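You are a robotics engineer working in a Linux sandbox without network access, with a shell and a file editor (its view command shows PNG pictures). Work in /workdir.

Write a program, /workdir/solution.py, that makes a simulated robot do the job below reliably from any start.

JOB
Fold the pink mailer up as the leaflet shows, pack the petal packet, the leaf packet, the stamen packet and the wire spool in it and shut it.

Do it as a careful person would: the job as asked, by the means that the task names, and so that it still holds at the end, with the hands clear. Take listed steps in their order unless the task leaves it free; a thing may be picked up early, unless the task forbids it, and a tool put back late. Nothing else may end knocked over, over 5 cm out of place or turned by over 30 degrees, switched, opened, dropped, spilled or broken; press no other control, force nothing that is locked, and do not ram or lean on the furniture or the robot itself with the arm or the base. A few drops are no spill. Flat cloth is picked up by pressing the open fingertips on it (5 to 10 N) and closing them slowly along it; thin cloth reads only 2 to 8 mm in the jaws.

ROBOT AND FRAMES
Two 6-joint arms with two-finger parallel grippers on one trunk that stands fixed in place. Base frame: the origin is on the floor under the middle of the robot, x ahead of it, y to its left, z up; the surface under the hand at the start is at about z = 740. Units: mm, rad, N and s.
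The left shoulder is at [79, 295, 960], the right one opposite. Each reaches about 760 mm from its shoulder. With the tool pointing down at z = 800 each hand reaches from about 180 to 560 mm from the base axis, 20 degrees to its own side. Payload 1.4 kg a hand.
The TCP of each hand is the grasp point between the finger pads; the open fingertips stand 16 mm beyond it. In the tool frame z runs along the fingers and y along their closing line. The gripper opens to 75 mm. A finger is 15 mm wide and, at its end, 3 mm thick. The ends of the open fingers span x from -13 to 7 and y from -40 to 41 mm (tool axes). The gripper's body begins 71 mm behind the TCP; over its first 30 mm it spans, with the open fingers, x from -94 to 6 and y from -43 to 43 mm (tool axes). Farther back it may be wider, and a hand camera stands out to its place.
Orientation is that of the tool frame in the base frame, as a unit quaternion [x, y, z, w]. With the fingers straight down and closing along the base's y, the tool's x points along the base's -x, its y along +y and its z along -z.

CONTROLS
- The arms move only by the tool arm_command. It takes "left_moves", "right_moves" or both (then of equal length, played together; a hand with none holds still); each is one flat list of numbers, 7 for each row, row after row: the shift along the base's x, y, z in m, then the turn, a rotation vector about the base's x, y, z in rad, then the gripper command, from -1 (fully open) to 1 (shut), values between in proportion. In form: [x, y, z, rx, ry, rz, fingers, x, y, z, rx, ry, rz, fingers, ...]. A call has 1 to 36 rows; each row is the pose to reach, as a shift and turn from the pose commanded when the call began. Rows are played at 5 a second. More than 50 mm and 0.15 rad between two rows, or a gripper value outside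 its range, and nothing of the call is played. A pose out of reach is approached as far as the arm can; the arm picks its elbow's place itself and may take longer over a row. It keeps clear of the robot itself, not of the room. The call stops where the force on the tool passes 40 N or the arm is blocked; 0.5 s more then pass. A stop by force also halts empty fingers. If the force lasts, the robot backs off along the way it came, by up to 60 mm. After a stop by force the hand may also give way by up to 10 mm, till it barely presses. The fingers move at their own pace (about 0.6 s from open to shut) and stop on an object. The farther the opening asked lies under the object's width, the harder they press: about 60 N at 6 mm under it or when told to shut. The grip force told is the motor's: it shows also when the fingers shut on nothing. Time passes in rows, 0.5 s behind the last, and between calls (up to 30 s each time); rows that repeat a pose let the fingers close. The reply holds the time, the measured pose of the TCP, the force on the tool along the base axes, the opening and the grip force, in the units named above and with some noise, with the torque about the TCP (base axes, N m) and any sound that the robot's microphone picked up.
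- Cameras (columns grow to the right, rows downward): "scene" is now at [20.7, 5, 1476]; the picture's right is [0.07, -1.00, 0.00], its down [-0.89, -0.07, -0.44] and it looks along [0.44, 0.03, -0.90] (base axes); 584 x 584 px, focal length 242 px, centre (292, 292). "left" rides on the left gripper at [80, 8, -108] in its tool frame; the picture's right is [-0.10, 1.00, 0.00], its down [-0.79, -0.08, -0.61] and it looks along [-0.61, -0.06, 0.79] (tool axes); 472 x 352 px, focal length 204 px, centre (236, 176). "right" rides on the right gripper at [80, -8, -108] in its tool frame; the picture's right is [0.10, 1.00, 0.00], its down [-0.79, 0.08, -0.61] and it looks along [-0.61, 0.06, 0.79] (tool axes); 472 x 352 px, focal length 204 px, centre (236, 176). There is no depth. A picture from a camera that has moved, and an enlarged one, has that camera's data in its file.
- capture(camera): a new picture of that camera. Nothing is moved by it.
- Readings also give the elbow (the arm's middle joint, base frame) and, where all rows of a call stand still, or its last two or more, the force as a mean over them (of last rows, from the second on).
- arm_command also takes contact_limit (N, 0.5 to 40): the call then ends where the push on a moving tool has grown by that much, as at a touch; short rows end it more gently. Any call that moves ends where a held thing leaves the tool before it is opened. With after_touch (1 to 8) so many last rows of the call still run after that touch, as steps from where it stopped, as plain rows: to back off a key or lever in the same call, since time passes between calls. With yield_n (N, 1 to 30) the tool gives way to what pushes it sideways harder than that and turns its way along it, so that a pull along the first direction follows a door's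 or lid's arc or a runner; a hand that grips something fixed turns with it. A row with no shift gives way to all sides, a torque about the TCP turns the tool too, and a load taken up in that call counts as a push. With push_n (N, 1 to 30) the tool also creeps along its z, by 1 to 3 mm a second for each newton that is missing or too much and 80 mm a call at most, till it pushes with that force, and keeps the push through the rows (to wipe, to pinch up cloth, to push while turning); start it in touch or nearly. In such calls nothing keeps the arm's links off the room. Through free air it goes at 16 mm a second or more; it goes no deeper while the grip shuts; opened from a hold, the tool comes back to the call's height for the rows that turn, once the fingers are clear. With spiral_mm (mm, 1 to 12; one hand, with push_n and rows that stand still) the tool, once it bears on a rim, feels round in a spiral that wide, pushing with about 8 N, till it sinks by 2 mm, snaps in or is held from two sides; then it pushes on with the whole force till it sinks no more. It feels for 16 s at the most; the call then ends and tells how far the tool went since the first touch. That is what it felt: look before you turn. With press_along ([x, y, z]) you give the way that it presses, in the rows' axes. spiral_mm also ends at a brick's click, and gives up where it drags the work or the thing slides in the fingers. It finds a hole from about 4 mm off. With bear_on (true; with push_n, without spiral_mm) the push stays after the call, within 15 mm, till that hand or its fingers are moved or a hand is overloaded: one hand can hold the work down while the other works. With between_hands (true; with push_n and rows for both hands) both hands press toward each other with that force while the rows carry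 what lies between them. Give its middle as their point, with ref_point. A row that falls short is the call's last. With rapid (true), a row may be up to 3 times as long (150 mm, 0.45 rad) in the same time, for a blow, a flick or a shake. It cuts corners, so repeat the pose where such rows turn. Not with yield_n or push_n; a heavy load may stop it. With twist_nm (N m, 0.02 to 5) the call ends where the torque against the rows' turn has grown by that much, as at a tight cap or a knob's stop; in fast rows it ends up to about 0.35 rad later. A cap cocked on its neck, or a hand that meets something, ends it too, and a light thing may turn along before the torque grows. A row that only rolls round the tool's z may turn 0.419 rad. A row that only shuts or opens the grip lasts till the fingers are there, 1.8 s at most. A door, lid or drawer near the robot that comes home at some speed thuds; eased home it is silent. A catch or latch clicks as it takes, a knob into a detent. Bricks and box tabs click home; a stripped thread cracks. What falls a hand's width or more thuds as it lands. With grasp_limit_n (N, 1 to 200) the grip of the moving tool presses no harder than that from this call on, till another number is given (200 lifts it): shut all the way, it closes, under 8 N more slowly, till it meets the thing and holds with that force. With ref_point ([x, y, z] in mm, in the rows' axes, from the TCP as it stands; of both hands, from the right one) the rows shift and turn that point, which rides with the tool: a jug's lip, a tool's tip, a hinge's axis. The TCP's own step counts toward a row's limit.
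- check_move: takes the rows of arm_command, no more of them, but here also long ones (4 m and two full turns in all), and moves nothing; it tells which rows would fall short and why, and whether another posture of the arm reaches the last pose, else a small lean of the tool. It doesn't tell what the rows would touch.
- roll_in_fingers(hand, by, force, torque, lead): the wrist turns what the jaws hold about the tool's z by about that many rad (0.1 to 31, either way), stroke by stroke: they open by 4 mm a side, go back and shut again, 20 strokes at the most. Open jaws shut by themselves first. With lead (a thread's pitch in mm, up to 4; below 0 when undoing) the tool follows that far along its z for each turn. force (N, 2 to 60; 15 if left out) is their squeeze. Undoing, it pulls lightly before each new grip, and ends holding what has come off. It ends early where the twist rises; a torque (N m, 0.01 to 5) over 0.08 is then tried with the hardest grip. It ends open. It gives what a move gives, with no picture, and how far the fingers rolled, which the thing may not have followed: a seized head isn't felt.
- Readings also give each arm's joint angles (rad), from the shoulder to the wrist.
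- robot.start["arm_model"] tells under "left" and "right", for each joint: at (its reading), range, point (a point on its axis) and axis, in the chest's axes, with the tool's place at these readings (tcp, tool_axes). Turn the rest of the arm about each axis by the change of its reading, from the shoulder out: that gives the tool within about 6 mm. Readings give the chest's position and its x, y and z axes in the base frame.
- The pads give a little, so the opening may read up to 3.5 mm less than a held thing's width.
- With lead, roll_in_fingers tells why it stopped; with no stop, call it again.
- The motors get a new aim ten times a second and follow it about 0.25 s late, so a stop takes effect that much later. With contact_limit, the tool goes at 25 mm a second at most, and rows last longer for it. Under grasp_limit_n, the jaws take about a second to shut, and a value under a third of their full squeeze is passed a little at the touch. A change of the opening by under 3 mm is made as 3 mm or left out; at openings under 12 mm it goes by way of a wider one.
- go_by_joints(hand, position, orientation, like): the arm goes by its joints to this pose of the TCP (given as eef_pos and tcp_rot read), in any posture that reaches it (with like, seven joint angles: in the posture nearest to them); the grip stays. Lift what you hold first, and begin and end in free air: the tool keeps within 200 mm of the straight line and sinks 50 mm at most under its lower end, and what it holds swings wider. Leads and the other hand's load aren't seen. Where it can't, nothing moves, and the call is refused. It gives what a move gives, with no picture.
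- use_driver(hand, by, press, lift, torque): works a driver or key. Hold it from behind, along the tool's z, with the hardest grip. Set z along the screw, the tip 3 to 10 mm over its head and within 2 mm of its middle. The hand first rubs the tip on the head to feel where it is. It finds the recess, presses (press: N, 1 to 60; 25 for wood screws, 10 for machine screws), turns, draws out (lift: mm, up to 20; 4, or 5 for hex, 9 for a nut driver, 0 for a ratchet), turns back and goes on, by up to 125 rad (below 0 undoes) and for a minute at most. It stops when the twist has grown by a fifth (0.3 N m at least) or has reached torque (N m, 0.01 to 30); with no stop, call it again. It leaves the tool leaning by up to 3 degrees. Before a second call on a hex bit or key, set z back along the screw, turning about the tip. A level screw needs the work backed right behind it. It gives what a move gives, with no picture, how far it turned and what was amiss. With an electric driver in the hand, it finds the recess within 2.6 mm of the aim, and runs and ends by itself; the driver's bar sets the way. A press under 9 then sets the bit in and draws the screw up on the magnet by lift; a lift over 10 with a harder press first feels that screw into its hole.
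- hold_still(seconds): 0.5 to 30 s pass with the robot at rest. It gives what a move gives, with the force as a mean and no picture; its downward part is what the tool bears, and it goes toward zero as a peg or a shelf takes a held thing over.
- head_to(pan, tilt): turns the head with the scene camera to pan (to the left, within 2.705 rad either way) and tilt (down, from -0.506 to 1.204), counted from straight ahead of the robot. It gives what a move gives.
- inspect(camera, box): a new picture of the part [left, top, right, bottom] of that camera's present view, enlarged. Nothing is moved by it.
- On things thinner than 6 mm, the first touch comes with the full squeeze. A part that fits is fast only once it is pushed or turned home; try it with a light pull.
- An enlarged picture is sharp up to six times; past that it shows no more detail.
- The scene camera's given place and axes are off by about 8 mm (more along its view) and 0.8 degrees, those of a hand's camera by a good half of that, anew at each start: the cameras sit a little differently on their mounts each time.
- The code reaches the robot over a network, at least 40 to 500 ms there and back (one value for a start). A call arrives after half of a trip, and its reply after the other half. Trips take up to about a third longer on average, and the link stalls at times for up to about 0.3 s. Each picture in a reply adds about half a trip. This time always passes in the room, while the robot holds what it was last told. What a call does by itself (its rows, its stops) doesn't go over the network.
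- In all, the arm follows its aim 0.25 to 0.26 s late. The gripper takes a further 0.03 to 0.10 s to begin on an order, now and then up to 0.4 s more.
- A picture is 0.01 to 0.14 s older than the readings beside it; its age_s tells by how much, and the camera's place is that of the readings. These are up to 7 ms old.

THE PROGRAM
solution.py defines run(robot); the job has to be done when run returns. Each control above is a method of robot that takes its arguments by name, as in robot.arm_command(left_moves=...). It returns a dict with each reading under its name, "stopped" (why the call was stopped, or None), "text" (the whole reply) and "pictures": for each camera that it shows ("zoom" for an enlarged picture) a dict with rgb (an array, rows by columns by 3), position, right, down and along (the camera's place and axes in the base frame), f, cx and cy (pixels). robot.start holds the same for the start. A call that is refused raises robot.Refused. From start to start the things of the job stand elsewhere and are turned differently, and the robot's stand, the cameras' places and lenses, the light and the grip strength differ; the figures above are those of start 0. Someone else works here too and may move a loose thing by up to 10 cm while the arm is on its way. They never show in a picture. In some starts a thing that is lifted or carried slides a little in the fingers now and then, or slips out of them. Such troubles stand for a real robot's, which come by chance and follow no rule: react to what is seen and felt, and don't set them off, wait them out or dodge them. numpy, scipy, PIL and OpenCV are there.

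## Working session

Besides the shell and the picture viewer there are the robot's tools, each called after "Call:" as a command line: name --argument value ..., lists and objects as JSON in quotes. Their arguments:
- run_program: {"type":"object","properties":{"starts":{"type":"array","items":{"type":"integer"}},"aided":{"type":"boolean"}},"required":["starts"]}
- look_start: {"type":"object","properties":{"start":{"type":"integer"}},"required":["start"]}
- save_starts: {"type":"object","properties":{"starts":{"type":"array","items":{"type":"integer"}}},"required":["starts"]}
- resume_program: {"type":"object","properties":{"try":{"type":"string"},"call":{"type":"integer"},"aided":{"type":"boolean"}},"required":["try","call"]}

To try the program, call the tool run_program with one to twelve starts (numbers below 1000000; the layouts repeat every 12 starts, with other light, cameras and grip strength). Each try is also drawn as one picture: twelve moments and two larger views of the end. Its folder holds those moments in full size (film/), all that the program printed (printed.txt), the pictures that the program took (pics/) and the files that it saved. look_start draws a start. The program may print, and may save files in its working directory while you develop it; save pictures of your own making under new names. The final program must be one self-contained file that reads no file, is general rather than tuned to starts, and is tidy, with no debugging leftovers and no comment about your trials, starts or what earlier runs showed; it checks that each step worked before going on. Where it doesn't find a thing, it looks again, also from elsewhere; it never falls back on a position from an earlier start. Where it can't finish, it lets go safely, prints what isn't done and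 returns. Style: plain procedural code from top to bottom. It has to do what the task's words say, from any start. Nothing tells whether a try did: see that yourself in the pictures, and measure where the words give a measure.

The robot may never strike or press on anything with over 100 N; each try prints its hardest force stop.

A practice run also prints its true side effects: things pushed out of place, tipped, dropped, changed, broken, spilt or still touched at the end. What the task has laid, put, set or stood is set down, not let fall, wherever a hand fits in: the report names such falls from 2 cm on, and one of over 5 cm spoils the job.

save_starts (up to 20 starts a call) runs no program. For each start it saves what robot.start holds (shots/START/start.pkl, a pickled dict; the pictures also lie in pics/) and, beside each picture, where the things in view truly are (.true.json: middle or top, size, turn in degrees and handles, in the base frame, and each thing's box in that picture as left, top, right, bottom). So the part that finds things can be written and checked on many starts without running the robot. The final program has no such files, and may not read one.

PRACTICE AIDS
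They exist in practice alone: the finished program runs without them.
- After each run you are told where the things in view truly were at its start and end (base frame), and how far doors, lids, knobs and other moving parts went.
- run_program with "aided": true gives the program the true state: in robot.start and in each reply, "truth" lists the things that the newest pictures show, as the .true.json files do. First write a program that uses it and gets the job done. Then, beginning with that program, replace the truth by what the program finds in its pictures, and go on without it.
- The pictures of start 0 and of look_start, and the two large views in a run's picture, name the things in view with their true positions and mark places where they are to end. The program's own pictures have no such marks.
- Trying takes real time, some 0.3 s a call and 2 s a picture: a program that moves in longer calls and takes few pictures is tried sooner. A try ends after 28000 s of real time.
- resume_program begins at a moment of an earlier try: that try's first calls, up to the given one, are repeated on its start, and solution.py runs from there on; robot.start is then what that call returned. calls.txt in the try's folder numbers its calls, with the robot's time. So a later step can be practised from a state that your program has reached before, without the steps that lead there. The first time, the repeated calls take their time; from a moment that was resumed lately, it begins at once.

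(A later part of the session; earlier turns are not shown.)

```bash
cd /workdir/dev; cat card.py devlib.py steps.py
```

```text
def mirrored(pts): return [(-x,y) for x,y in pts[::-1]]
def both(pts): return pts+mirrored(pts)
PANELS={'base':(None,None,None,both([(98.3,-56.5),(98.3,56.5)])),
 'front':('base',(0,-56.5),(0,-1),both([(0.1,-107.5),(7.4,-110.6),(10.5,-118),(94.8,-118),(94.8,-56.5)])),
 'back':('base',(0,56.5),(0,1),both([(94.8,56.5),(94.8,117.5),(86.8,119.5)])),
 'lid':('back',(0,119.5),(0,1),both([(86.8,119.5),(86.8,229.6)])),
 'tuck':('lid',(0,229.6),(0,1),both([(81.8,229.6),(81.8,266.5),(79.2,276),(72.2,283.6),(62,286.6)]))}
for s,k in((1,'R'),(-1,'L')):
    for name,parent,x,pts in(('outer','base',98.3,[(98.3,-57.8),(161.2,-57.8),(161.2,57.8),(98.3,57.8)]),('top','outer'+k,161.2,[(161.2,-53.8),(168,-53.8),(168,53.8),(161.2,53.8)]),
        ('inner','top'+k,168,[(168,-53.8),(227.6,-50.4),(227.6,50.4),(168,53.8)]),('frontear','front',94.8,[(94.8,-116.5),(122,-114.6),(146,-100.8),(146,-63),(142.5,-59.5),(94.8,-59.5)]),
        ('backear','back',94.8,[(94.8,59.5),(142.5,59.5),(146,63),(146,101.3),(122,115.6),(94.8,117.5)]),('wing','lid',86.8,[(86.8,122),(99,124.6),(114.2,134.7),(126.8,149),(140.2,168.5),(140.2,203.7),(86.8,222.6)])):
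        PANELS[name+k]=(parent,(s*x,0),(s,0),pts if s>0 else mirrored(pts))
def panel_frame(name,ang,box):
    parent,hinge,out,_=PANELS[name]
    if parent is None: return rodr([0,0,1],box[2]),V(box[0],box[1],TABLE+1.5)
    R,t=panel_frame(parent,ang,box); Rh=rodr([out[1],-out[0],0],np.radians(ang.get(name,0))); o=V(*hinge,0)
    return R@Rh,t+R@(o-Rh@o)
def on(name,X,Y,Z=0.,**ang):
    R,t=panel_frame(name,{**S.get('ang',{}),**ang},S['box']); return t+R@V(X,Y,Z)
SHORT={'front wall':'front','back wall':'back','lid':'lid','tuck flap':'tuck'}
for _s,_k in(('left','L'),('right','R')):
    SHORT.update({_s+' outer wall':'outer'+_k,_s+' wall top':'top'+_k,_s+' inner wall':'inner'+_k,_s+' front ear':'frontear'+_k,_s+' back ear':'backear'+_k,_s+' lid wing':'wing'+_k})
def st(tag='',*hands):
    r=S['last']
    if 'dry' in S: S['mark'](tag); return
    for h in hands:
        p,R=where(h); a=S[h]
        log(tag,h[0],'at',unB(p),'err',unB(p)-unB(a['p']),'rot%.0f'%np.degrees(np.linalg.norm(rvec(R@a['R'].T))),'F',unB(B(0,0)+force(h)),'W%.0f'%np.linalg.norm(r[h+'_wrist_force']),'op',r[h+'_opening'])
    angles(r,'' if hands else tag)
def angles(r,tag=''):
    d={SHORT.get(t['name'].replace('pink mailer ',''),t['name']):round(t['now']) for t in r.get('truth',[]) if 'now' in t}
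    old=S.setdefault('shown',{}); ch={k:v for k,v in d.items() if abs(v-old.get(k,0))>1 or k in S.get('watch',())}; old.update(ch)
    b=[(t['centre'],t['yaw'],t['tilt']) for t in r.get('truth',[]) if t['name']=='pink mailer']
    log('   ',tag,' '.join('%s=%d'%kv for kv in ch.items()),b if b!=S.get('shownb') else ''); S['shownb']=b
    return d
def zoom(P,mm):
    if 'dry' in S: return {}
    if 'scene' not in S: S['scene']=S['robot'].start['pictures'].get('scene') or S['robot'].capture(camera='scene')['pictures']['scene']
    c=S['scene']
    u,v=proj(c,P); s=mm*c['f']/np.linalg.norm(np.asarray(P)-c['position'])/2
    return S['robot'].inspect(camera='scene',box=[int(u-s),int(v-s),int(u+s),int(v+s)])
def look(tag='',mm=560,**expect):
    if 'dry' in S: S['ang'].update(expect); return
    r=zoom(B(0,40,20),mm); S['ang'].update(angles(r,'LOOK %s call %d t=%.0f'%(tag,S.get('calls',0),r.get('time_s',0))))
    for t in r.get('truth',[]):
        if t['name']=='pink mailer': S['box']=[t['centre'][0],t['centre'][1],np.radians(t['yaw'])]
def setup(robot,s=0,box=(365,81,-89),**ang):
    init(robot,AM[s]); S['box']=[box[0],box[1],np.radians(box[2])]; S['ang']=ang
    for h in HANDS: set_cal(h,CAL[s][h])
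    if robot.start['time_s']>0:
        for h in HANDS: sync(h)
def tipzoom(h,w=70):
    if 'dry' in S: return
    R=np.array([[-0.10*SIDE[h],1,0],[-.79,-.08*SIDE[h],-.61],[-.61,-.06*SIDE[h],.79]]); d=R@(V(0,0,16)-V(80,8*SIDE[h],-108)); u,v=236+204*d[0]/d[2],176+204*d[1]/d[2]
    return S['robot'].inspect(camera=h,box=[int(u-w),int(v-w/2),int(u+w),int(v+w/2)])
def je(tag,h='left'):
    a=S[h]; log(tag,'err',where(h)[0]-a['p'],'e*s',np.round((a['qd']-link_angles(h))*1000*np.sign(a['s']+1e-9)),'s',a['s'],'off',np.round(a['off']*1000))
def wait(s):
    S['last']=S['robot'].hold_still(seconds=s); S['calls']=S.get('calls',0)+1
def rest(*hands):
    move({h:W(p=V(300,SIDE[h]*330,900),R=hand(),F=(0,0,0),swing=1) for h in hands or HANDS},speed=40)
def rise(h,z):
    """Way point straight above the hand's present place."""
    return W(p=V(*S[h]['p'][:2],max(S[h]['p'][2],TABLE+z)))
def slide_blank(goal):
    """Press two fingertips on the card and carry it to the pose `goal`, by 50 degrees at the most."""
    start=np.array(S['box']); turn=np.clip(wrap(np.degrees(goal[2]-start[2])),-50,50); yaw=start[2]+np.radians(turn)
    pivot=V(0,45,0); c0=B(*pivot); c1=V(goal[0],goal[1],TABLE)+rodr(UP,goal[2])@pivot
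    upright=S['ang'].get('back',0)>30
    spot={h:(P(h,150,-5,3) if upright else B(0,15,3)+SIDE[h]*100*cs(90-turn/2)) for h in HANDS}
    R={h:hand(0,SIDE[h]*135,22) for h in HANDS}
    move({h:[W(p=spot[h]+UP*60,R=R[h],g=0,swing=1),W(p=spot[h]+UP*8)] for h in HANDS})
    path={h:[c0+(c1-c0)*t+rot(UP,turn*t)@(spot[h]-c0) for t in np.linspace(0,1,9)] for h in HANDS}
    n=int(max(np.linalg.norm(path[h][1]-path[h][0]) for h in HANDS)/12)+1
    move({h:[W(p=spot[h],n=2),W(F=-UP*3.5,n=2)]+[W(p=b,F=-UP*3.5+1.6*unit(b-a+1e-6),n=n) for a,b in zip(path[h],path[h][1:])]+[W(n=1)] for h in HANDS}); st('slid',*HANDS)
    move({h:[W(F=(0,0,0),n=2),W(by=UP*50,v=20)] for h in HANDS})
    if 'dry' in S: S['box']=[*(c1-rodr(UP,yaw)@pivot)[:2],yaw]
def place_blank(x,y,lid):
    goal=V(x,y,np.radians(lid-90))
    for _ in range(6):
        if np.linalg.norm(goal[:2]-S['box'][:2])<15 and abs(wrap(psi()-lid))<5: return
        slide_blank(goal); rest(); look('placed')
def arc(hinge,way,t,r,off):
    """(across, height) of a point r mm out on a wall folded by t degrees and `off` mm behind it."""
    c,s=cs(t)[:2]; return hinge+way*(r*c+off*s),1.5+r*s-off*c
def T(az=0,lean_to=0,lean=0): return hand(psi()+az,psi()+lean_to,lean)
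def spring(t,length,rest=0):
    """Moment (N mm) of a crease of this length that rests at `rest` degrees and is folded to t."""
    return length*np.radians(np.clip(t-rest,0,17+0.37*max(t-17,0)))
def lower_finger(p,R,g):
    s=np.sign(R[2,1])*g/2; return W(p=p+R[:,1]*s,R=R,g=g,at=[0,-s,0])
def hold(k,p,R,via=(0,0,60),F=16):
    move({k:[W(p=p+D(*via),R=R,g=0,at=(0,0,0),swing=1),W(p=p+UP*3,v=20)]},grasp_limit_n=200)
    move({k:[W(p=p-UP*2,n=2),W(F=-UP*3,n=2),W(F=-UP*F,n=4)]}); st('hold',k)
def front_wall():
    L,Rt=HANDS; pin=B(68,-118-7+75,3)
    def rolled(a,g=75):
        R=rot(D(-1,0),a-2.3)@T(90); return W(p=pin-R[:,1]*np.sign(R[:,1]@D(0,1))*g/2,R=R)
    w=rolled(0); Rs=T(90,180,68); inner=np.sign(w['R'][:,1]@D(0,1))
    move({Rt:[W(p=w['p']+UP*70,R=w['R'],g=75,swing=1),W(p=w['p']+UP*4,v=20)],L:[W(lower_finger(B(-68,-135,60),Rs,75),swing=1),W(lower_finger(B(-68,-130,8),Rs,75),v=20)]}); st('ready',L,Rt)
    move({Rt:[W(p=w['p'],n=2),W(F=-UP*15,n=3),W(n=1),W(rolled(0,70),g=0,n=6)]},grasp_limit_n=10); st('shut',Rt)
    g=S['last'][Rt+'_opening'] if 'dry' not in S else 66
    move({Rt:[W(rolled(a,g),at=[0,inner*33,0],n=1) for a in(7,14,20)],L:[W(n=4),W(lower_finger(B(-68,-100,8),Rs,75),n=2),W(by=UP*3,n=1)]}); st('under',L,Rt)
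    move({Rt:[W(by=D(0,-7,2),g=75,F=(0,0,0),n=4),W(by=D(0,15,50))]}); st('released')
    hold(Rt,B(0,26,3),T(90,-30,25))
    def way(ts,R,g,rest=0):
        return [W(lower_finger(B(-60,*arc(-56.5,-1,t,48,3+(g==0))),R(t),g),F=spring(t,205,rest)/48*D(0,*cs(90-t)[:2]),v=12,ang={'front':t}) for t in ts]
    flat=lambda t:Rs; steep=lambda t:T(90,180,np.clip(180-t,48,55))
    for ts in((25,35,50),(65,80,95)): move({L:way(ts,flat,75)}); st(ts[-1],L,Rt)
    move({L:way((80,65,50),flat,75,50)+[W(lower_finger(B(-60,-125,25),Rs,75)),W(p=B(-60,-125,25),R=steep(0),g=0)]}); st('back',L)
    for ts in((45,65,80,100),(110,120,130),(138,145)): move({L:way(ts,steep,0,50)}); st(ts[-1],L,Rt)
    zoom(B(0,0,60),400); wait(6); st('held',L,Rt)
    move({L:way((130,115,100,85,70),steep,0,85)+[W(by=D(0,-30,70),ang={})],Rt:[W(n=10),W(F=(0,0,0),n=2),W(by=UP*90,ang={'front':86})]}); st('off')
def front_grip(k,X,t=90,lift=0,F=0):
    """Way point of the hand that has the front wall between its jaws, the wall folded by t degrees."""
    return W(p=B(X,*arc(-56.5,-1,t,24,0))+UP*lift,R=rot(D(1,0),90-t)@T(*S['grip']),at=(0,0,0),F=-UP*F,ang={'skip':1})
def take_front(k,X,*grip):
    S['grip']=grip
    w=front_grip(k,X,min(90,S['ang']['front']+4)); back=-w['R'][:,2]
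    move({k:[W(p=w['p']+back*80,R=w['R'],g=60,at=(0,0,0),swing=1),W(p=w['p'],v=20)]})
    move({k:W(g=0,n=5)},grasp_limit_n=40); st('took',k); S['gripX']=unB(where(k)[0])[0]
def box_from_grip(k,t):
    p,R=where(k); y=R[:,1]*np.sign(R[:,1]@D(0,1)); S['box'][2]=np.arctan2(y[1],y[0])-np.pi/2
    S['box'][:2]=(p-D(S['gripX'],arc(-56.5,-1,t,24,0)[0]))[:2]; log('    box from grip',V(*S['box'][:2],np.degrees(S['box'][2])))
def straddle(k,X):
    """Let go of the front wall and pin the floor with the inner finger."""
    R=T(S['grip'][0],0,1); inner=np.sign(R[:,1]@D(0,1))
    move({k:[W(g=56,F=(0,0,0),n=4),W(p=B(X,-56,8),R=R,v=8),W(by=-UP*5,n=2),W(F=-UP*16,at=[0,inner*29,0],n=4)]}); st('hold',k)
def drop_front(k):
    move({k:[W(F=(0,0,0),n=2),W(g=56,n=3),W(by=-S[k]['R'][:,2]*85,v=20)]})
def back_wall():
    L,Rt=HANDS; no={'skip':1}; X=-15
    take_front(L,X,90); move({L:W(front_grip(L,X,90,110),v=15)})
    S["box"]=[388,48,np.radians(-42-90)]; Rs=T(0,-90,68)
    move({L:W(front_grip(L,X,90,110),v=12)}); st('carried',L)
    move({Rt:[W(lower_finger(B(165,168,70),Rs,75),swing=1),W(lower_finger(B(158,165,6),Rs,75),v=20)]}); st('ready',Rt); 
    move({Rt:[W(lower_finger(B(*p),Rs,75),v=10,ang=no) for p in((112,165,6),(76,160,8))]}); st('under',Rt)
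    move({L:W(front_grip(L,X,90),v=15)}); st('put',L); straddle(L,X); zoom(B(0,60,40),450)
    def push(t,r,rest): return (spring(t,205,rest)+24*cs(t)[0])/r*D(0,*cs(90+t)[:2])
    def side(ts,rest=0):
        r=lambda t:np.interp(t,[10,80],[105,80])
        return [W(lower_finger(B(74,*arc(56.5,1,t,r(t),3)),rot(D(1,0),max(0,t-25)*.6)@Rs,75),F=push(t,r(t),rest),v=12,ang={'wingR':15,'back':t}) for t in ts]
    for ts in((20,35,50),(65,80,97)): move({Rt:side(ts)}); st(ts[-1],L,Rt)
    zoom(B(0,0,60),400); wait(2)
    move({Rt:side((80,65,50),55)+[W(by=D(85,0,0),F=(0,0,0),ang={})]}); st('off',Rt); S['ang'].update(back=50,wingR=10,front=75)
    drop_front(L)
    def behind(ts,rest):
        return [W(p=B(5,*arc(56.5,1,t,92,5)),R=T(45,-45,np.interp(t,[60,85,110,140],[72,64,50,35])),g=0,F=push(t,92,rest)*1.2,v=14,ang={'back':t-3,'lid':9}) for t in ts]
    w=behind([42],99)[0]
    move({Rt:[W(p=B(165,160,60),R=T(30,-60,66),g=0,at=(0,0,0),swing=1),W(p=B(25,185,55),R=w['R']),W(p=w['p'],v=15)],
          L:[W(p=B(-198,-10,90),R=T(0),g=52,at=(0,0,0),swing=1),W(p=B(-198,-10,8),v=20),W(by=-UP*6,n=2),W(F=-UP*20,n=4)]},grasp_limit_n=200); st('behind',L,Rt); zoom(B(0,60,60),450)
    for ts in((55,70,85,100),(110,120,130),(138,146)): move({Rt:behind(ts,47)}); st(ts[-1],L,Rt)
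    zoom(B(0,0,60),400); wait(6); st('held',L,Rt)
    move({Rt:behind((135,120,105,90,75),88)+[W(by=D(60,50,10),F=(0,0,0),ang={})]}); st('off',Rt); S['ang'].update(back=88)
    move({L:[W(F=(0,0,0),n=2),W(by=D(-10,0,80))]})
def reachout(R,n,u):
    """How far the shut fingers stand out from their tip along n, over their last u mm."""
    n=R.T@n; return max(abs(n[1])*(3+k/7)+max(6*n[0],-(5+.86*k)*n[0])-k*n[2] for k in(0,u))
def carry(k,X,x,y,lid):
    move({k:W(front_grip(k,X,88,5),n=2)}); S['box']=[x,y,np.radians(lid-90)]
    move({k:[W(front_grip(k,X,88,5),v=14),W(front_grip(k,X,88),n=2),W(F=-UP*8,n=2)]}); S['ang']['front']=88; st('carried',k); box_from_grip(k,88)
def ear(h,wall):
    s=-SIDE[h]; name=wall+'ear'+h[0].upper(); Y=-86 if wall=='front' else 86
    def way(ts,rest=0,clear=0):
        out=[]
        for t in ts:
            R=H(h,75,90,40) if wall=='front' else H(h,*[np.interp(t,[20,135],e) for e in((15,5),(100,172),(50,45))])
            p=on(name,s*133,Y,0,**{name:t}); n=on(name,s*133,Y,-1,**{name:t})-p
            out.append(W(p=p+n*(1.5+clear+reachout(R,-n,22)),R=R,g=0,at=(0,0,0),F=-n*spring(t,57,rest)/38,v=12,ang={name:t}))
        return out
    w=way([-8],99,10 if wall=='front' else 20)[0]
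    move({h:[W(w,by=D(s*60,0,50),swing=1,v=30,ang={}),W(w,by=D(s*30,0,5),ang={}),W(w,v=20,ang={})]},grasp_limit_n=200); st('ready',h)
    for ts in((0,25,50),(70,90),(110,128,138,145)): move({h:way(ts)}); st(ts[-1],h,OTHER[h])
    zoom(B(0,0,40),380); wait(4); st('held',h)
    move({h:way((130,110,90,70),92)+[W(by=D(s*50,-10,30),F=(0,0,0),ang={name:92})]}); S['ang'][name]=92; st('off',h)
def ears(h):
    k=OTHER[h]; X=-SIDE[k]*50
    take_front(k,X,-90*SIDE[k],90*SIDE[k],35); carry(k,X,400,0,0)
    ear(h,'front'); ear(h,'back'); drop_front(k)
def finger(p,R,g,toward):
    """Way point that brings the tip of the finger lying most toward `toward` to p."""
    s=np.sign(R[:,1]@toward)*g/2; return W(p=p-R[:,1]*s,R=R,g=g,at=[0,s,0])
def riding(h,name,X,Y,phi,flip=1,**ang):
    """Way point of a hand that has a panel between its jaws, coming from its own side and phi degrees toward the panel's far end."""
    s=-SIDE[h]; a={**S['ang'],**ang}; R,t=panel_frame(name,a,S['box'])
    return W(p=t+R@V(s*X,Y,0),R=R@frame(-cs(phi)*V(s,1,0),V(0,0,s*flip)),at=(0,0,0),v=14,ang=a)
def open_wing(h):
    name='wing'+h[0].upper(); a=S['ang']; k=OTHER[h]
    def way(back,lid,wing): return riding(h,name,110,183,35,back=back,lid=lid,**{name:wing})
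    carry(k,SIDE[h]*38,390,0,SIDE[h]*20)
    w=way(a['back'],a['lid'],a[name])
    move({h:[W(w,by=-w['R'][:,2]*70,g=70,swing=1,v=30),W(w,v=20)]}); st('ready',h)
    move({h:[W(g=0,n=8,ang={'skip':1})]},grasp_limit_n=12); st('grip',h)
    move({h:[way(90,-5,0),W(way(93,-16,-27),F=D(0,-1)),W(n=10,ang={'skip':1})]}); st('bent',h); a.update({'back':86,'lid':-6,name:-10})
    move({h:[W(way(88,-8,-12),F=(0,0,0)),W(g=50,n=3),W(by=-w['R'][:,2]*75,v=20)]}); st('off',h)
    carry(k,SIDE[h]*38,400,0,0)
def on_inner(h,o,t,i,r,off,Y=-8):
    e=h[0].upper(); s=-SIDE[h]; a={'outer'+e:o,'top'+e:t,'inner'+e:i}; p=on('inner'+e,s*r,Y,0,**a); n=on('inner'+e,s*r,Y,1,**a)-p
    return p-n*off,n,a
def outer_wall(h):
    k=OTHER[h]; s=-SIDE[h]; e=h[0].upper(); Y=-8; down=W(p=S[k]['p'],R=S[k]['R'])
    Rs=H(h,0,90,68); tilt=rot(D(0,-s),7.5); edge=P(k,98,0)
    move({h:[W(lower_finger(P(h,250,Y,70),Rs,75),swing=1),W(lower_finger(P(h,245,Y,8),Rs,75),v=20)],k:[W(F=(0,0,0),n=2),W(p=edge+tilt@(down['p']-edge),R=tilt@down['R'],n=5)]}); st('ready',h,k)
    move({h:W(lower_finger(P(h,195,Y,10),Rs,75),v=12,ang={'skip':1})})
    move({k:[W(down,n=5),W(F=-UP*12,n=3)]}); st('under',h,k)
    def lift(ts,rest=0):
        out=[]
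        for t in ts:
            p,n,a=on_inner(h,min(t,90),max(t-90,0),0,195,3); out.append(W(lower_finger(p,Rs,75),F=n*spring(t,115,rest)/97,v=12,ang=a))
        return out
    move({h:lift((20,35,50,65,80,90,110))}); st(110,h); wait(2)
    move({h:lift((80,60),50)+[W(by=D(s*60,0,0),F=(0,0,0),ang={'outer'+e:48})]}); st('off',h); S['ang']['outer'+e]=48
def inner_wall(h):
    s=-SIDE[h]; e=h[0].upper(); Y=-8
    def over(steps):
        out=[]
        for o,t,i,g,out_lean,F in steps:
            p,n,a=on_inner(h,o,t,i,207,4); R=rot(D(0,s),out_lean)@H(h,0,180,35)
            out.append(W(finger(p,R,g,D(-s,0)),F=n*F,v=10,ang=a))
        return out
    w=over([(38,0,0,52,38,0)])[0]
    move({h:[W(w,by=D(s*45,0,10),swing=1,v=25,ang={}),W(w,v=15,ang={})]},grasp_limit_n=200); st('ready',h)
    for steps in([(55,0,0,52,32,.3),(72,0,0,52,22,.6),(90,0,0,52,12,1),(90,25,15,52,5,2),(90,45,30,52,0,2),(90,60,45,52,0,2)],[(90,75,50,52,0,2),(90,80,60,44,0,2),(90,80,75,34,0,2),(90,80,86,26,0,2)]):
        move({h:over(steps)}); st(steps[-1][:3],h)
    seat_wall(h)
def seat_wall(h):
    s=-SIDE[h]; e=h[0].upper(); Y=-8; no={'skip':1}
    move({h:[W(p=P(h,95,Y,30),R=H(h,0,180,35),g=18,F=(0,0,0),at=(0,0,0),n=2,ang=no),W(by=UP*4,g=0,n=3,ang=no),W(n=8,ang=no)]},grasp_limit_n=40); st('pinch',h)
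    move({h:[W(g=15,n=2,ang=no),W(g=0,n=7,ang=no),W(by=-UP*8,F=-UP*16,n=8,ang=no),W(n=3,ang=no)]},grasp_limit_n=9); st('slid',h); log(S['last'][h+'_finger_force']); S['ang'].update({'outer'+e:90,'top'+e:80,'inner'+e:100})
    R=H(h,-90,90,10)
    move({h:[W(F=(0,0,0),n=2,ang={'skip':1}),W(g=40,n=3),W(by=-S[h]['R'][:,2]*70,v=20)]}); st('off',h); drop_front(OTHER[h]); rest(OTHER[h])
    move({h:[W(p=P(h,93,-20,95),R=R,g=16,swing=1),W(p=P(h,93,-20,70),v=15)]},grasp_limit_n=200); st('off',h)
    r=move({h:[W(p=P(h,93,-20,65),n=2),W(F=-UP*10,n=3),W(F=-UP*28,n=8),W(n=2)]}); st('press',h)
    move({h:[W(F=(0,0,0),n=3),W(by=UP*50,v=20)]})
def hold_front(k):
    take_front(k,SIDE[k]*-38,-90*SIDE[k],90*SIDE[k],35)
def touch(name,X,Y,R,clear=0,F=0,**ang):
    """Way point of shut fingers that touch a panel's outer face at (X, Y) and push with F."""
    p=on(name,X,Y,0,**ang); n=on(name,X,Y,-1,**ang)-p
    return W(p=p+n*(1.5+clear+reachout(R,-n,20)),R=R,g=0,at=(0,0,0),F=-n*F,v=12,ang=ang)
def bending(t,length,rest=0):
    """Moment (N mm) that folds a crease of this length, resting at `rest` degrees, on to t."""
    return length*np.clip(np.radians(t-rest+22),0,.58+.004*t)
def fold_tuck():
    L,Rt=HANDS; a=S['ang']; no={'skip':1}
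    take_front(Rt,38,90,-90,35); carry(Rt,38,410,-15,-10)
    def way(lid,t,F=0): return W(riding(L,'tuck',62,260,40,lid=lid,tuck=t),F=D(0,F))
    w=way(a['lid'],a['tuck'])
    move({L:[W(w,by=D(-55,0,0),g=60,swing=1,v=30),W(w,v=20)]}); st('ready',L)
    move({L:W(g=0,n=6,ang=no)},grasp_limit_n=40); st('grip',L)
    for steps in([(8,20),(10,45),(0,70,1)],[(-14,93,2),(-28,116,2.8)]): move({L:[W(way(*s),ang=no) for s in steps]}); st(steps[-1],L,Rt)
    zoom(B(0,30,90),350); wait(5)
    move({L:[W(way(-10,90,1),ang=no),W(way(2,66),ang=no),W(g=40,n=3),W(by=-way(2,66)['R'][:,2]*60,v=20)]}); st('off',L); a.update(tuck=66,lid=-3)
    carry(Rt,38,420,0,0); drop_front(Rt)
def fold_wings():
    L,Rt=HANDS; a=S['ang']; name={h:'wing'+h[0].upper() for h in HANDS}; no={'skip':1}
    def way(h,t,lid,x,phi=32,F=0):
        S['box'][0]=x; return W(riding(h,name[h],125,174,phi,lid=lid,wingL=t,wingR=t),F=-UP*F)
    x=S['box'][0]; w={h:way(h,a[name[h]],a['lid'],x) for h in HANDS}
    move({h:[W(w[h],by=-w[h]['R'][:,2]*50,g=50,swing=1,v=30),W(w[h],v=20)] for h in HANDS}); st('ready',*HANDS)
    move({h:W(g=0,n=6,ang=no) for h in HANDS},grasp_limit_n=25); st('grip',*HANDS); S['box'][1:]=[0,-np.pi/2]
    for steps in([(15,0,x),(35,0,450),(55,0,480)],[(75,2,515),(92,7,535)],[(92,17,535,32,.5),(92,27,535,33,1)]):
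        move({h:[W(way(h,*s),n=4,ang=no) for s in steps] for h in HANDS}); st(steps[-1],*HANDS); zoom(B(0,0,70),320)
    a.update(lid=26,wingL=90,wingR=90); R=T(70,-125,35)
    move({L:W(F=-UP*2.5,n=3),Rt:[W(g=22,F=(0,0,0),n=3),W(by=-S[Rt]['R'][:,2]*40,v=15),W(by=D(60,0,30),ang={})]}); st('free',L,Rt)
    def cage(lid,lift=0,F=0): return W(p=on('lid',20,229.6,0,lid=lid)+UP*(lift-1),R=R,g=18,F=-UP*F,v=12,ang={'lid':lid})
    move({Rt:[W(cage(26,40),by=D(60,0,0),swing=1,v=30),cage(26,30),cage(26,3),cage(30,0,2)]}); st('caged',L,Rt); zoom(B(0,0,70),320)
    move({L:[W(g=22,F=(0,0,0),n=3),W(by=-S[L]['R'][:,2]*40,v=15),W(by=D(-60,0,30),ang={})]}); st('free',L,Rt)
    move({Rt:[cage(38,0,3),cage(47,0,3),cage(57,0,3)]}); st('down',Rt); wait(5); zoom(B(0,0,70),320)
    move({Rt:[W(by=UP*30,F=(0,0,0),v=5),W(by=D(40,0,50))]}); st('off',Rt); a.update(lid=52)
def tuck_in():
    L,Rt=HANDS; a=S['ang']; b,t0=a['lid'],a['tuck']; R=T(90,180,48); R=rot(R[:,1]*np.sign(R[2,1]),15)@R; X=0
    def push(lid,t,F=1,clear=0,g=36,steep=55):
        p=on('tuck',X,263,-1.5,lid=lid,tuck=t); n=on('tuck',X,263,-2.5,lid=lid,tuck=t)-p; tilt=min(t+lid-90,steep)
        return W(finger(p+n*(clear+1.5+3*max(0,n[2]-.6)),R,g,-UP),F=F*bending(t,164,t0)/34*(D(0,cs(tilt)[1])-UP*cs(tilt)[0]),n=3,ang={'lid':lid,'tuck':t})
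    def top(lid,g,F):
        p=on('lid',X,209,-1.5,lid=lid); n=on('lid',X,209,-2.5,lid=lid)-p
        return W(finger(p+n,R,g,UP),F=-n*F,n=3,ang={'lid':lid,'tuck':96})
    move({L:[W(p=B(-150,0,85),R=T(90,90,35),g=56,at=(0,0,0),swing=1),W(p=B(-105,0,76),v=20),W(p=B(-91.5,0,74),n=3),W(by=-UP*5,n=2),W(F=-UP*5,n=2),W(F=-UP*22,n=4)],
          Rt:[W(push(b,t0,0,50),swing=1,n=0),W(push(b,t0,0,8),n=0,v=20)]},grasp_limit_n=200); st('pinned',L,Rt); zoom(B(0,0,70),300)
    for steps in([(b,t0,0),(b+1,80),(b+2,92)],[(46,104),(47,116)],[(54,116,1,0,33,50),(61,114,1,0,33,50),(68,112,1,0,33,50)]):
        move({Rt:[push(*s) for s in steps]}); st(steps[-1],Rt,L); zoom(B(0,0,70),300)
    for steps in([(70,45,2.5),(74,60,3)],[(82,60,3),(90,60,3.5),(92,60,7)]):
        move({Rt:[top(*s) for s in steps]}); st(steps[-1],Rt); zoom(B(0,0,70),300)
    move({L:[W(F=(0,0,0),n=3),W(by=D(-30,0,40))]}); wait(5); st('held',Rt)
    move({Rt:[W(F=(0,0,0),n=3),W(by=D(0,-10,15),v=5),W(by=D(30,-10,70))]}); st('off',Rt)
```

```bash
cd /workdir/dev; cat vis0.py a8.py a9.py; cat cal_const.py | cut -c1-1500; cat dry.py mk.sh lg.sh mont.py
```

```text
from scipy.optimize import least_squares
from scipy.ndimage import map_coordinates
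HALF=[(10.5,-118),(94.8,-118),(94.8,-116.5),(122,-114.6),(146,-100.8),(146,-63),(142.5,-59.5),(161.2,-57.8),(161.2,-53.8),(227.6,-50.4),(227.6,50.4),(161.2,53.8),(161.2,57.8),(142.5,59.5),(146,63),(146,101.3),(122,115.6),(94.8,117.5),(86.8,122),(99,124.6),(114.2,134.7),(126.8,149),(140.2,168.5),(140.2,203.7),(86.8,222.6),(86.8,229.6),(81.8,229.6),(81.8,266.5),(79.2,276),(72.2,283.6),(62,286.6)]
OUTLINE=np.array(HALF+[(-x,y) for x,y in HALF[::-1]])
def outline_points(step=4):
    P=[];N=[];I=[]
    for i in range(len(OUTLINE)-1):
        a,b=OUTLINE[i],OUTLINE[i+1]; L=np.linalg.norm(b-a)
        if L<9 or (abs(abs(a[1])-58.6)<1 and abs(abs(b[1])-58.6)<1): continue
        for t in np.arange(3,L-2.9,step):
            p=a+(b-a)*t/L
            if abs(p[0])>227 and 15<abs(p[1])<44: continue
            P.append(p); N.append([(b-a)[1]/L,-(b-a)[0]/L]); I.append(i)
    return np.array(P),np.array(N),np.array(I)
def pinkness(rgb):
    f=cv2.GaussianBlur(rgb.astype(np.float32),(0,0),0.6)+8
    r,b=np.log(f[...,0]/f[...,1]),np.log(f[...,2]/f[...,1])
    m=(r>0.13)&(r<0.5)&(b>-0.17)&(b<0.2)&(f[...,0]>100)&(r-abs(b)>0.12)
    r0,b0=np.median(r[m]),np.median(b[m])
    return b-b0,r-r0,f
def moved(c,x,about=None):
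    R=Rot.from_rotvec(x[3:6]).as_matrix(); o=c['position'] if about is None else about
    return dict(c,position=o+R@(c['position']-o)+x[:3],right=R@c['right'],down=R@c['down'],along=R@c['along'])
def to_base(pose,P,z):
    c,s=np.cos(pose[2]),np.sin(pose[2]); P=np.asarray(P,float)
    return np.stack([pose[0]+c*P[...,0]-s*P[...,1],pose[1]+s*P[...,0]+c*P[...,1],np.broadcast_to(z,P.shape[:-1])],-1)
def find_edges(c,pose,reach):
    P,N,I=outline_points()
    out=to_base([0,0,pose[2]],N,0); top=to_base(pose,P,743.)
    facing=((c['position']-top)*out).sum(1)>0
    X=to_base(pose,P,np.where(facing,740.5,743.))
    uv=proj(c,X); t=proj(c,X+np.cross([0,0,1],out))-uv; n=np.c_[t[:,1],-t[:,0]]; n/=np.linalg.norm(n,axis=1)[:,None]
    n*=np.sign(((proj(c,X+out)-uv)*n).sum(1))[:,None]
    pk,pr,f=pinkness(c['rgb']); s=np.arange(-reach-4,reach+4.01,0.5)
    xy=uv[:,None]+n[:,None]*s[None,:,None]-0.5
    smp=lambda a:map_coordinates(a,[xy[...,1],xy[...,0]],order=1,cval=np.nan)
    k=smp(pk); kr=smp(pr); B=smp(f[...,2]); Rr=smp(f[...,0])
    ok=np.zeros(len(P),bool); d=np.zeros(len(P))
    for i in range(len(P)):
        g=np.nan_to_num((B[i,6:-10]-B[i,10:-6])*(k[i,2:-14]>-0.12)*(abs(kr[i,2:-14])<0.13)*(k[i,14:-2]<-0.25)*(kr[i,14:-2]>-0.16)*(Rr[i,2:-14]>70))
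        j=g.argmax()
        if g[j]<15 or (X[i]-c['position'])@c['along']<20: continue
        b=B[i,j+3:j+14]
        if not np.isfinite(b).all(): continue
        w=np.clip(b[:-1]-b[1:],0,None)**2
        d[i]=(w*(s[j+3:j+13]+.25)).sum()/w.sum(); ok[i]=True
    return X[ok],(uv+n*d[:,None])[ok],n[ok],I[ok]
def fit_camera(c,pose,reaches=(24,16,8,4,3)):
    x=np.zeros(6)
    for reach in reaches:
        X,uv,n,I=find_edges(moved(c,x),pose,reach)
        res=lambda x:np.r_[((proj(moved(c,x),X)-uv)*n).sum(1),x[:3]/20,x[3:]/0.1]
        x=least_squares(res,x,loss='soft_l1' if reach>8 else 'cauchy',f_scale=reach/8,x_scale=[1,1,1,.005,.005,.005]).x
    r=res(x)[:-6]
    return x,r,X,uv,I
exec(open('lib1.py').read()); exec(open('vis0.py').read())
import pickle
np.set_printoptions(precision=2)
cal=pickle.load(open('cal.pkl','rb'))
def grav(m,q):
    p,R,J,pt=fk(m,q,True); ax=J[3:].T
    com=[((pt[1]+pt[2])/2,1.4,1),((pt[2]+pt[3])/2,1.0,2),((pt[3]+pt[4])/2,.45,3),((pt[4]+pt[5])/2,.4,4),(pt[5]+R@[0,0,45],.75,5)]
    return np.array([sum(ax[j]@np.cross(c-pt[j],[0,0,-9.81*w])/1000 for c,w,k in com if k>=j) for j in range(6)])
for s,(am,L) in cal.items():
  for h in HANDS:
    m=arm_model({'arm_model':am},h); D=[]
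    for l in L:
        if l['tag']!=h: continue
        p,R=l['r']; q,e=ik(m,p,R,m['at']); c=l['c']; c2=moved(c,l['x'])
        A=lambda c:Rot.from_matrix(np.c_[c['right'],c['down'],c['along']]).as_matrix()
        D.append((q,R.T@(c['position']-p),R.T@A(c),c2['position'],A(c2),grav(m,q),l['s']))
    for name,use in(('base',[2]),('base+flex',[0,2]),('base+back',[1,2]),('all',[0,1,2])):
        def res(x,full=False):
            out=[]
            for q,t,Rc,pc,Ac,g,sg in D:
                qq=q+x[:6]+(0 in use)*x[12:18]*g+(1 in use)*x[18:24]*sg
                p,R=fk(m,qq)
                if 2 in use:
                    Rb=Rot.from_rotvec(x[27:30]).as_matrix(); p=Rb@(p-[400,0,740])+[400,0,740]+x[24:27]; R=Rb@R
                dp=p+R@(t+x[6:9])-pc; dr=rvec(R@Rot.from_rotvec(x[9:12]).as_matrix()@Rc@Ac.T)
                out.append(np.r_[dp+np.cross(dr,-R@t),np.degrees(dr)*2.5])
            if full: return np.array(out)
            return np.r_[np.ravel(out),x[:6]/.1,x[6:9]/4,x[9:12]/.008,x[12:18]/.05,x[18:24]/.02,x[24:27]/10,x[27:]/.02]
        x=least_squares(res,np.zeros(30),x_scale='jac').x; r=res(x,True)
        print(s,h[0],name,'rms tip',np.sqrt((r[:,:3]**2).mean(0)),'deg',np.sqrt((r[:,3:]**2).mean(0))/2.5)
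        if name in('base','all'): print('     base',x[24:27]+np.cross(x[27:],m['pt'][0]-[400,0,740]),np.degrees(x[27:]),'     off',np.degrees(x[:6]),'mount',x[6:9],np.degrees(x[9:12]),'flex',np.degrees(x[12:18]),'back',np.degrees(x[18:24]))
exec(open('a8.py').read().split('for s,(am,L)')[0])
import json
FLEX=0.125/KP; BACK=-0.0017
out={}
for s,(am,L) in cal.items():
  out[s]={}
  for h in HANDS:
    m=arm_model({'arm_model':am},h); D=[]
    for l in L:
        if l['tag']=='scene': out[s]['scene']=np.round(l['x'],4).tolist()
        if l['tag']!=h: continue
        p,R=l['r']; q,e=ik(m,p,R,m['at']); c=l['c']; c2=moved(c,l['x'])
        A=lambda c:Rot.from_matrix(np.c_[c['right'],c['down'],c['along']]).as_matrix()
        D.append((q,R.T@(c['position']-p),R.T@A(c),c2['position'],A(c2),grav(m,q),l['s']))
    def res(x,full=False):
        o=[]
        for q,t,Rc,pc,Ac,g,sg in D:
            p,R=fk(m,q+x[:6]+FLEX*g+BACK*sg)
            Rb=Rot.from_rotvec(x[15:18]).as_matrix(); p=Rb@(p-m['pt'][0])+m['pt'][0]+x[12:15]; R=Rb@R
            dp=p+R@(t+x[6:9])-pc; dr=rvec(R@Rot.from_rotvec(x[9:12]).as_matrix()@Rc@Ac.T)
            o.append(np.r_[dp+np.cross(dr,-R@t),np.degrees(dr)*2.5])
        if full: return np.array(o)
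        return np.r_[np.ravel(o),x[:6]/.1,x[6:9]/4,x[9:12]/.008,x[12:15]/20,x[15:]/.03]
    x=least_squares(res,np.zeros(18),x_scale='jac').x; r=res(x,True)
    print(s,h,np.sqrt((r**2).mean(0)),x[6:9]); out[s][h]=np.round(x,4).tolist()
open('/tmp/cal_const.py','w').write('CAL='+json.dumps(out).replace('"0"','0').replace('"5"','5')+'\n')
# finger pictures
x=np.array(out[0]['left']); am=cal[0][0]; m=arm_model({'arm_model':am},'left'); ims=[]
for name,tip,R0,rv,axes,off in(('003',[331.6,60.5,992.7],frame([0,-1,0],[0,0,1]),[.2,3.3,1.5],0,-37.5),('003',[331.6,60.5,992.7],frame([0,-1,0],[0,0,1]),[.2,3.3,1.5],0,40),('008',[326.9,58.8,998.2],frame([0,-1,0],[1,0,0]),[.1,-.1,.2],1,0)):
    R=Rot.from_rotvec(np.radians(rv)).as_matrix()@R0; q,e=ik(m,np.array(tip),R,m['at']); p,R=fk(m,q+x[:6]+FLEX*grav(m,q))
    Rb=Rot.from_rotvec(x[15:18]).as_matrix(); p=Rb@(p-m['pt'][0])+m['pt'][0]+x[12:15]; R=Rb@R
    c={k:np.array(v) for k,v in json.load(open(f'../runs/003_start0/pics/{name}_zoom.json')).items()}; c=moved(c,np.array(out[0]['scene']))
    im=cv2.imread(f'../runs/003_start0/pics/{name}_zoom.png'); k=3
    U,Z=np.meshgrid(np.arange(-100,100,1/k),np.arange(-150,15,1/k)); T=np.zeros(U.shape+(3,)); T[...,axes]=U; T[...,1-axes]=off; T[...,2]=Z
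    uv=proj(c,p+T@R.T).astype(np.float32)-.5; o=cv2.remap(im,uv[...,0],uv[...,1],cv2.INTER_CUBIC); o=np.clip(o*1.5,0,255).astype(np.uint8)
    for u in range(-100,100,20): cv2.line(o,((u+100)*k,0),((u+100)*k,600),(0,255,255) if u==0 else (120,120,0))
    for z in range(-140,15,20): cv2.line(o,(0,(z+150)*k),(600,(z+150)*k),(0,255,255) if z==0 else (120,120,0))
    ims.append(o)
cv2.imwrite('../v.png',np.hstack(ims))
CAL={0: {"scene": [-12.3842, 7.0498, -4.6258, -0.0102, -0.0153, -0.011], "left": [-0.005, -0.0111, 0.0107, -0.025, -0.0227, -0.0125, -2.7725, -0.2947, 0.4624, 0.0016, 0.0048, 0.0002, -0.8115, 1.4345, -2.4612, 0.0003, -0.0205, 0.0004], "right": [-0.0071, -0.0078, -0.0145, 0.0086, -0.0014, -0.0034, -2.7595, -0.5677, 0.9155, 0.0063, 0.0024, 0.0003, -3.7152, 3.0674, -9.4602, 0.0028, -0.0244, -0.0006]}, 5: {"scene": [-3.5535, -9.7439, -16.9098, 0.0199, 0.0032, -0.0004], "left": [-0.0101, -0.0064, -0.0038, -0.1066, -0.0117, 0.0119, 1.446, 0.2544, -2.1879, 0.0008, -0.0024, -0.0001, -25.0927, -2.743, -2.1689, 0.0024, -0.0194, 0.0009], "right": [-0.015, 0.0095, -0.0091, 0.0668, -0.026, 0.022, -0.0131, -1.0579, 5.173, -0.0021, -0.0023, 0.0008, 13.0411, -0.2982, -10.0289, 0.0114, -0.0328, -0.0014]}}
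AM={0: {'arm_model': {'left': {'at': [0.24347, 0.18047, 0.0, 1.74952, 1.21073, 1.58005, 0.23562], 'range': [[-2.58309, 3.01942], [-1.53589, 2.05949], [0.0, 0.0], [0.03491, 3.05433], [-1.53589, 1.53589], [0.03491, 3.10669], [-2.05949, 2.05949]], 'point': [[60.0, 300.0, -40.9], [79.4, 295.2, 0.0], [79.4, 295.2, 0.0], [125.4, 283.7, 259.7], [368.5, 223.3, 229.8], [406.9, 213.8, 155.8], [368.6, 223.7, 120.5]], 'axis': [[0.0, 0.0, -1.0], [0.2411, 0.9705, 0.0], [0.0, 0.0, 0.0], [0.2411, 0.9705, 0.0], [0.2411, 0.9705, 0.0], [0.9705, -0.2411, 0.0008], [-0.0031, -0.0089, 1.0]], 'slides': [False, False, False, False, False, False, False], 'tcp': [325.0, 225.2, -10.7], 'tool_axes': [[-1.0, 0.0079, -0.003], [0.0079, 0.9999, 0.0089], [0.0031, 0.0089, -1.0]]}, 'right': {'at': [0.72169, 0.1871, 0.0, 1.56573, 1.38632, 1.55945, 0.70913], 'range': [[-2.58309, 3.01942], [-1.53589, 2.05949], [0.0, 0.0], [0.03491, 3.05433], [-1.53589, 1.53589], [0.03491, 3.10669], [-2.05949, 2.05949]], 'point': [[60.0, -300.0, -40.9], [75.0, -286.8, 0.0], [75.0, -286.8, 0.0], [111.9, -254.3, 259.4], [300.9, -88.0, 274.0], [330.7, -61.8, 200.1], [300.9, -87.5, 164.8]], 'axis': [[0.0, 0.0, 1.0], [-0.6606, 0.7507, 0.0], [0.0, 0.0, 0.0], [-0.6606, 0.7507, 0.0], [-0.6606, 0.7507, 0.0], [-0.7507, -0.6606, -0.0024], [-0.0057, 0.0101, -0.9999]], 'slides': [False, False, False, False, False, False, False], 'tcp': [256.1, -86.8, 34.0], 'tool_axes': [[-0.9999, -0.0126, 0.0055], [-0.0125, 0.9999, 0.0102], [-0.0057, 0.0101, -
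# dry run of ../solution.py: python3 dry.py [tags to render...]
import sys,pickle
from scipy.spatial import cKDTree
src=open('/workdir/solution.py').read(); exec(src)
g=open('/workdir/dev/geo.py').read().split('\n',1)[1]; exec(g)
class Fake:
    def __init__(s):
        s.start=pickle.load(open('/workdir/shots/0/start.pkl','rb')); s.r={k:v for k,v in s.start.items() if k!='pictures'}; s.r['text']=''; s.t=0; s.n=0
    def arm_command(s,**kw): s.n+=1; return s.r
    def hold_still(s,seconds): s.t+=seconds; return s.r
rb=Fake(); worst={}; ims=[]
def dry(rows):
    for h,rs in rows.items():
        r=rs[-1]; a=S[h]; q=r['qd']-FLEX*grav(a['m'],r['qd'])-BACK*r['s']; p,R=fk(a['m'],q)
        rb.r[h+'_joint angles']=list(np.insert(q,2,0)); rb.r[h+'_eef_pos']=p-R@TIP; rb.r[h+'_tcp_rot']=Rot.from_matrix(R).as_quat(); rb.r[h+'_opening']=r['g']
    rb.t+=len(rs)*.2+.8
    for i in range(len(rs)):
        cur={h:(rows[h][i] if h in rows else S[h]) for h in HANDS}; cl={}; S.pop('rowang',0)
        for h in rows:
            if 'ang' in rows[h][i]: S['rowang']=rows[h][i]['ang']
        for h in HANDS:
            r=cur[h]; p,R=fk(S[h]['t'],r['qd']); N,Pp=hand_cloud(h,p,R,r['g']); pt=fk(S[h]['t'],r['qd'],True)[3]; cl[h]=(np.vstack([hand_cloud(h,*r['cmd'],r['g'])[1][::3],arm_cloud(S[h]['m'],r['qc'],14)]),np.vstack([Pp[::3],arm_cloud(S[h]['t'],r['qd'],14)]))
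            if h not in rows and 'rowang' not in S: continue
            d=plate(h,*r['cmd'],r['g'],pt)
            if d<25: worst[h[0]+' plate']=min(worst.get(h[0]+' plate',99),round(d))
            for k,v in clear(h,p,R,r['g'],S.get('rowang'),lim=2,q=r['qd']).items():
                if 'tip' not in k and not(k=='front/fing' and r['g']<1 and r['F'][2]<-7): worst[h[0]+' '+k]=min(worst.get(h[0]+' '+k,99),v)
        d=min(cKDTree(cl['left'][k]).query(cl['right'][k],distance_upper_bound=60)[0].min() for k in(0,1))
        if d<40: worst['hands']=min(worst.get('hands',99),round(d))
def mark(tag):
    print(tag,'t=%.0f n=%d'%(rb.t,rb.n),dict(worst)); worst.clear()
    if str(tag) in sys.argv[1:]:
        hs=[(h,*fk(S[h]['t'],S[h]['qd']),S[h]['g']) for h in HANDS]
        a=S.get('rowang') or S['ang']; ims.append(np.vstack([render(hs,a,180,55,size=380,scale=.65),render(hs,a,psi()+270,8,size=380,scale=.65)]))
S['dry']=dry; S['mark']=mark
_e=expand
def expand(h,way,speed):
    out=[]; a=S[h]; keep={k:a[k] for k in('p','R','g','F','qd','at')}
    for w in way:
        rs=_e(h,[w],speed)
        for r in rs:
            if 'ang' in w and r is rs[-1]: last=r['ang']={**S['ang'],**w['ang']}
            elif 'ang' in w: r['ang']={'skip':1}
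        a.update({k:rs[-1][k] for k in keep}); out+=rs
    a.update(keep); return out
_c=clear
def clear(h,p,R,g,ang=None,lim=8,q=None): return {} if ang and 'skip' in ang else _c(h,p,R,g,ang,lim,q)
run(rb); mark('end')
if ims: cv2.imwrite('/workdir/v.png',np.hstack(ims))
#!/bin/bash
cd /workdir/dev; cat "$@" > ../solution.py
#!/bin/bash
d=$(ls -d /workdir/runs/*${1}* | tail -1); cat $d/log.txt $d/printed.txt 2>/dev/null | grep -v '^ *$' | tr -s ' ' | sed 's/\[ /[/g; s/\.0,/,/g; s/\.0\]/]/g' | awk '/^ /{printf "%s",$0;next}{printf "\n%s",$0}'; echo; date
import sys,glob,os
from PIL import Image,ImageDraw
# mont.py RUN cols size [ids or pattern...]
run=sys.argv[1]
d=sorted(glob.glob('/workdir/runs/*'))[-1] if run=='last' else glob.glob(f'/workdir/runs/{run}*')[0]
cols=int(sys.argv[2]); sz=int(sys.argv[3])
fs=[f for f in sorted(glob.glob(d+'/pics/*.png')) if not os.path.basename(f).startswith('000')]
a=sys.argv[4:]
if a:
    if ':' in a[0]:
        i,j=a[0].split(':'); fs=fs[int(i) if i else None:int(j) if j else None]
    else: fs=[f for f in fs if any((x.isdigit() and int(os.path.basename(f).split('_')[0])==int(x)) or (not x.isdigit() and x in f) for x in a)]
rows=(len(fs)+cols-1)//cols
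W=Image.new('RGB',(cols*sz,rows*sz))
for i,f in enumerate(fs):
    m=Image.open(f).convert('RGB'); k=sz/max(m.size); m=m.resize((int(m.size[0]*k),int(m.size[1]*k)),Image.LANCZOS)
    ImageDraw.Draw(m).text((3,3),os.path.basename(f)[:-4],fill=(255,255,0))
    W.paste(m,((i%cols)*sz,(i//cols)*sz))
W.save('/workdir/v.png'); print(d,len(fs))
```

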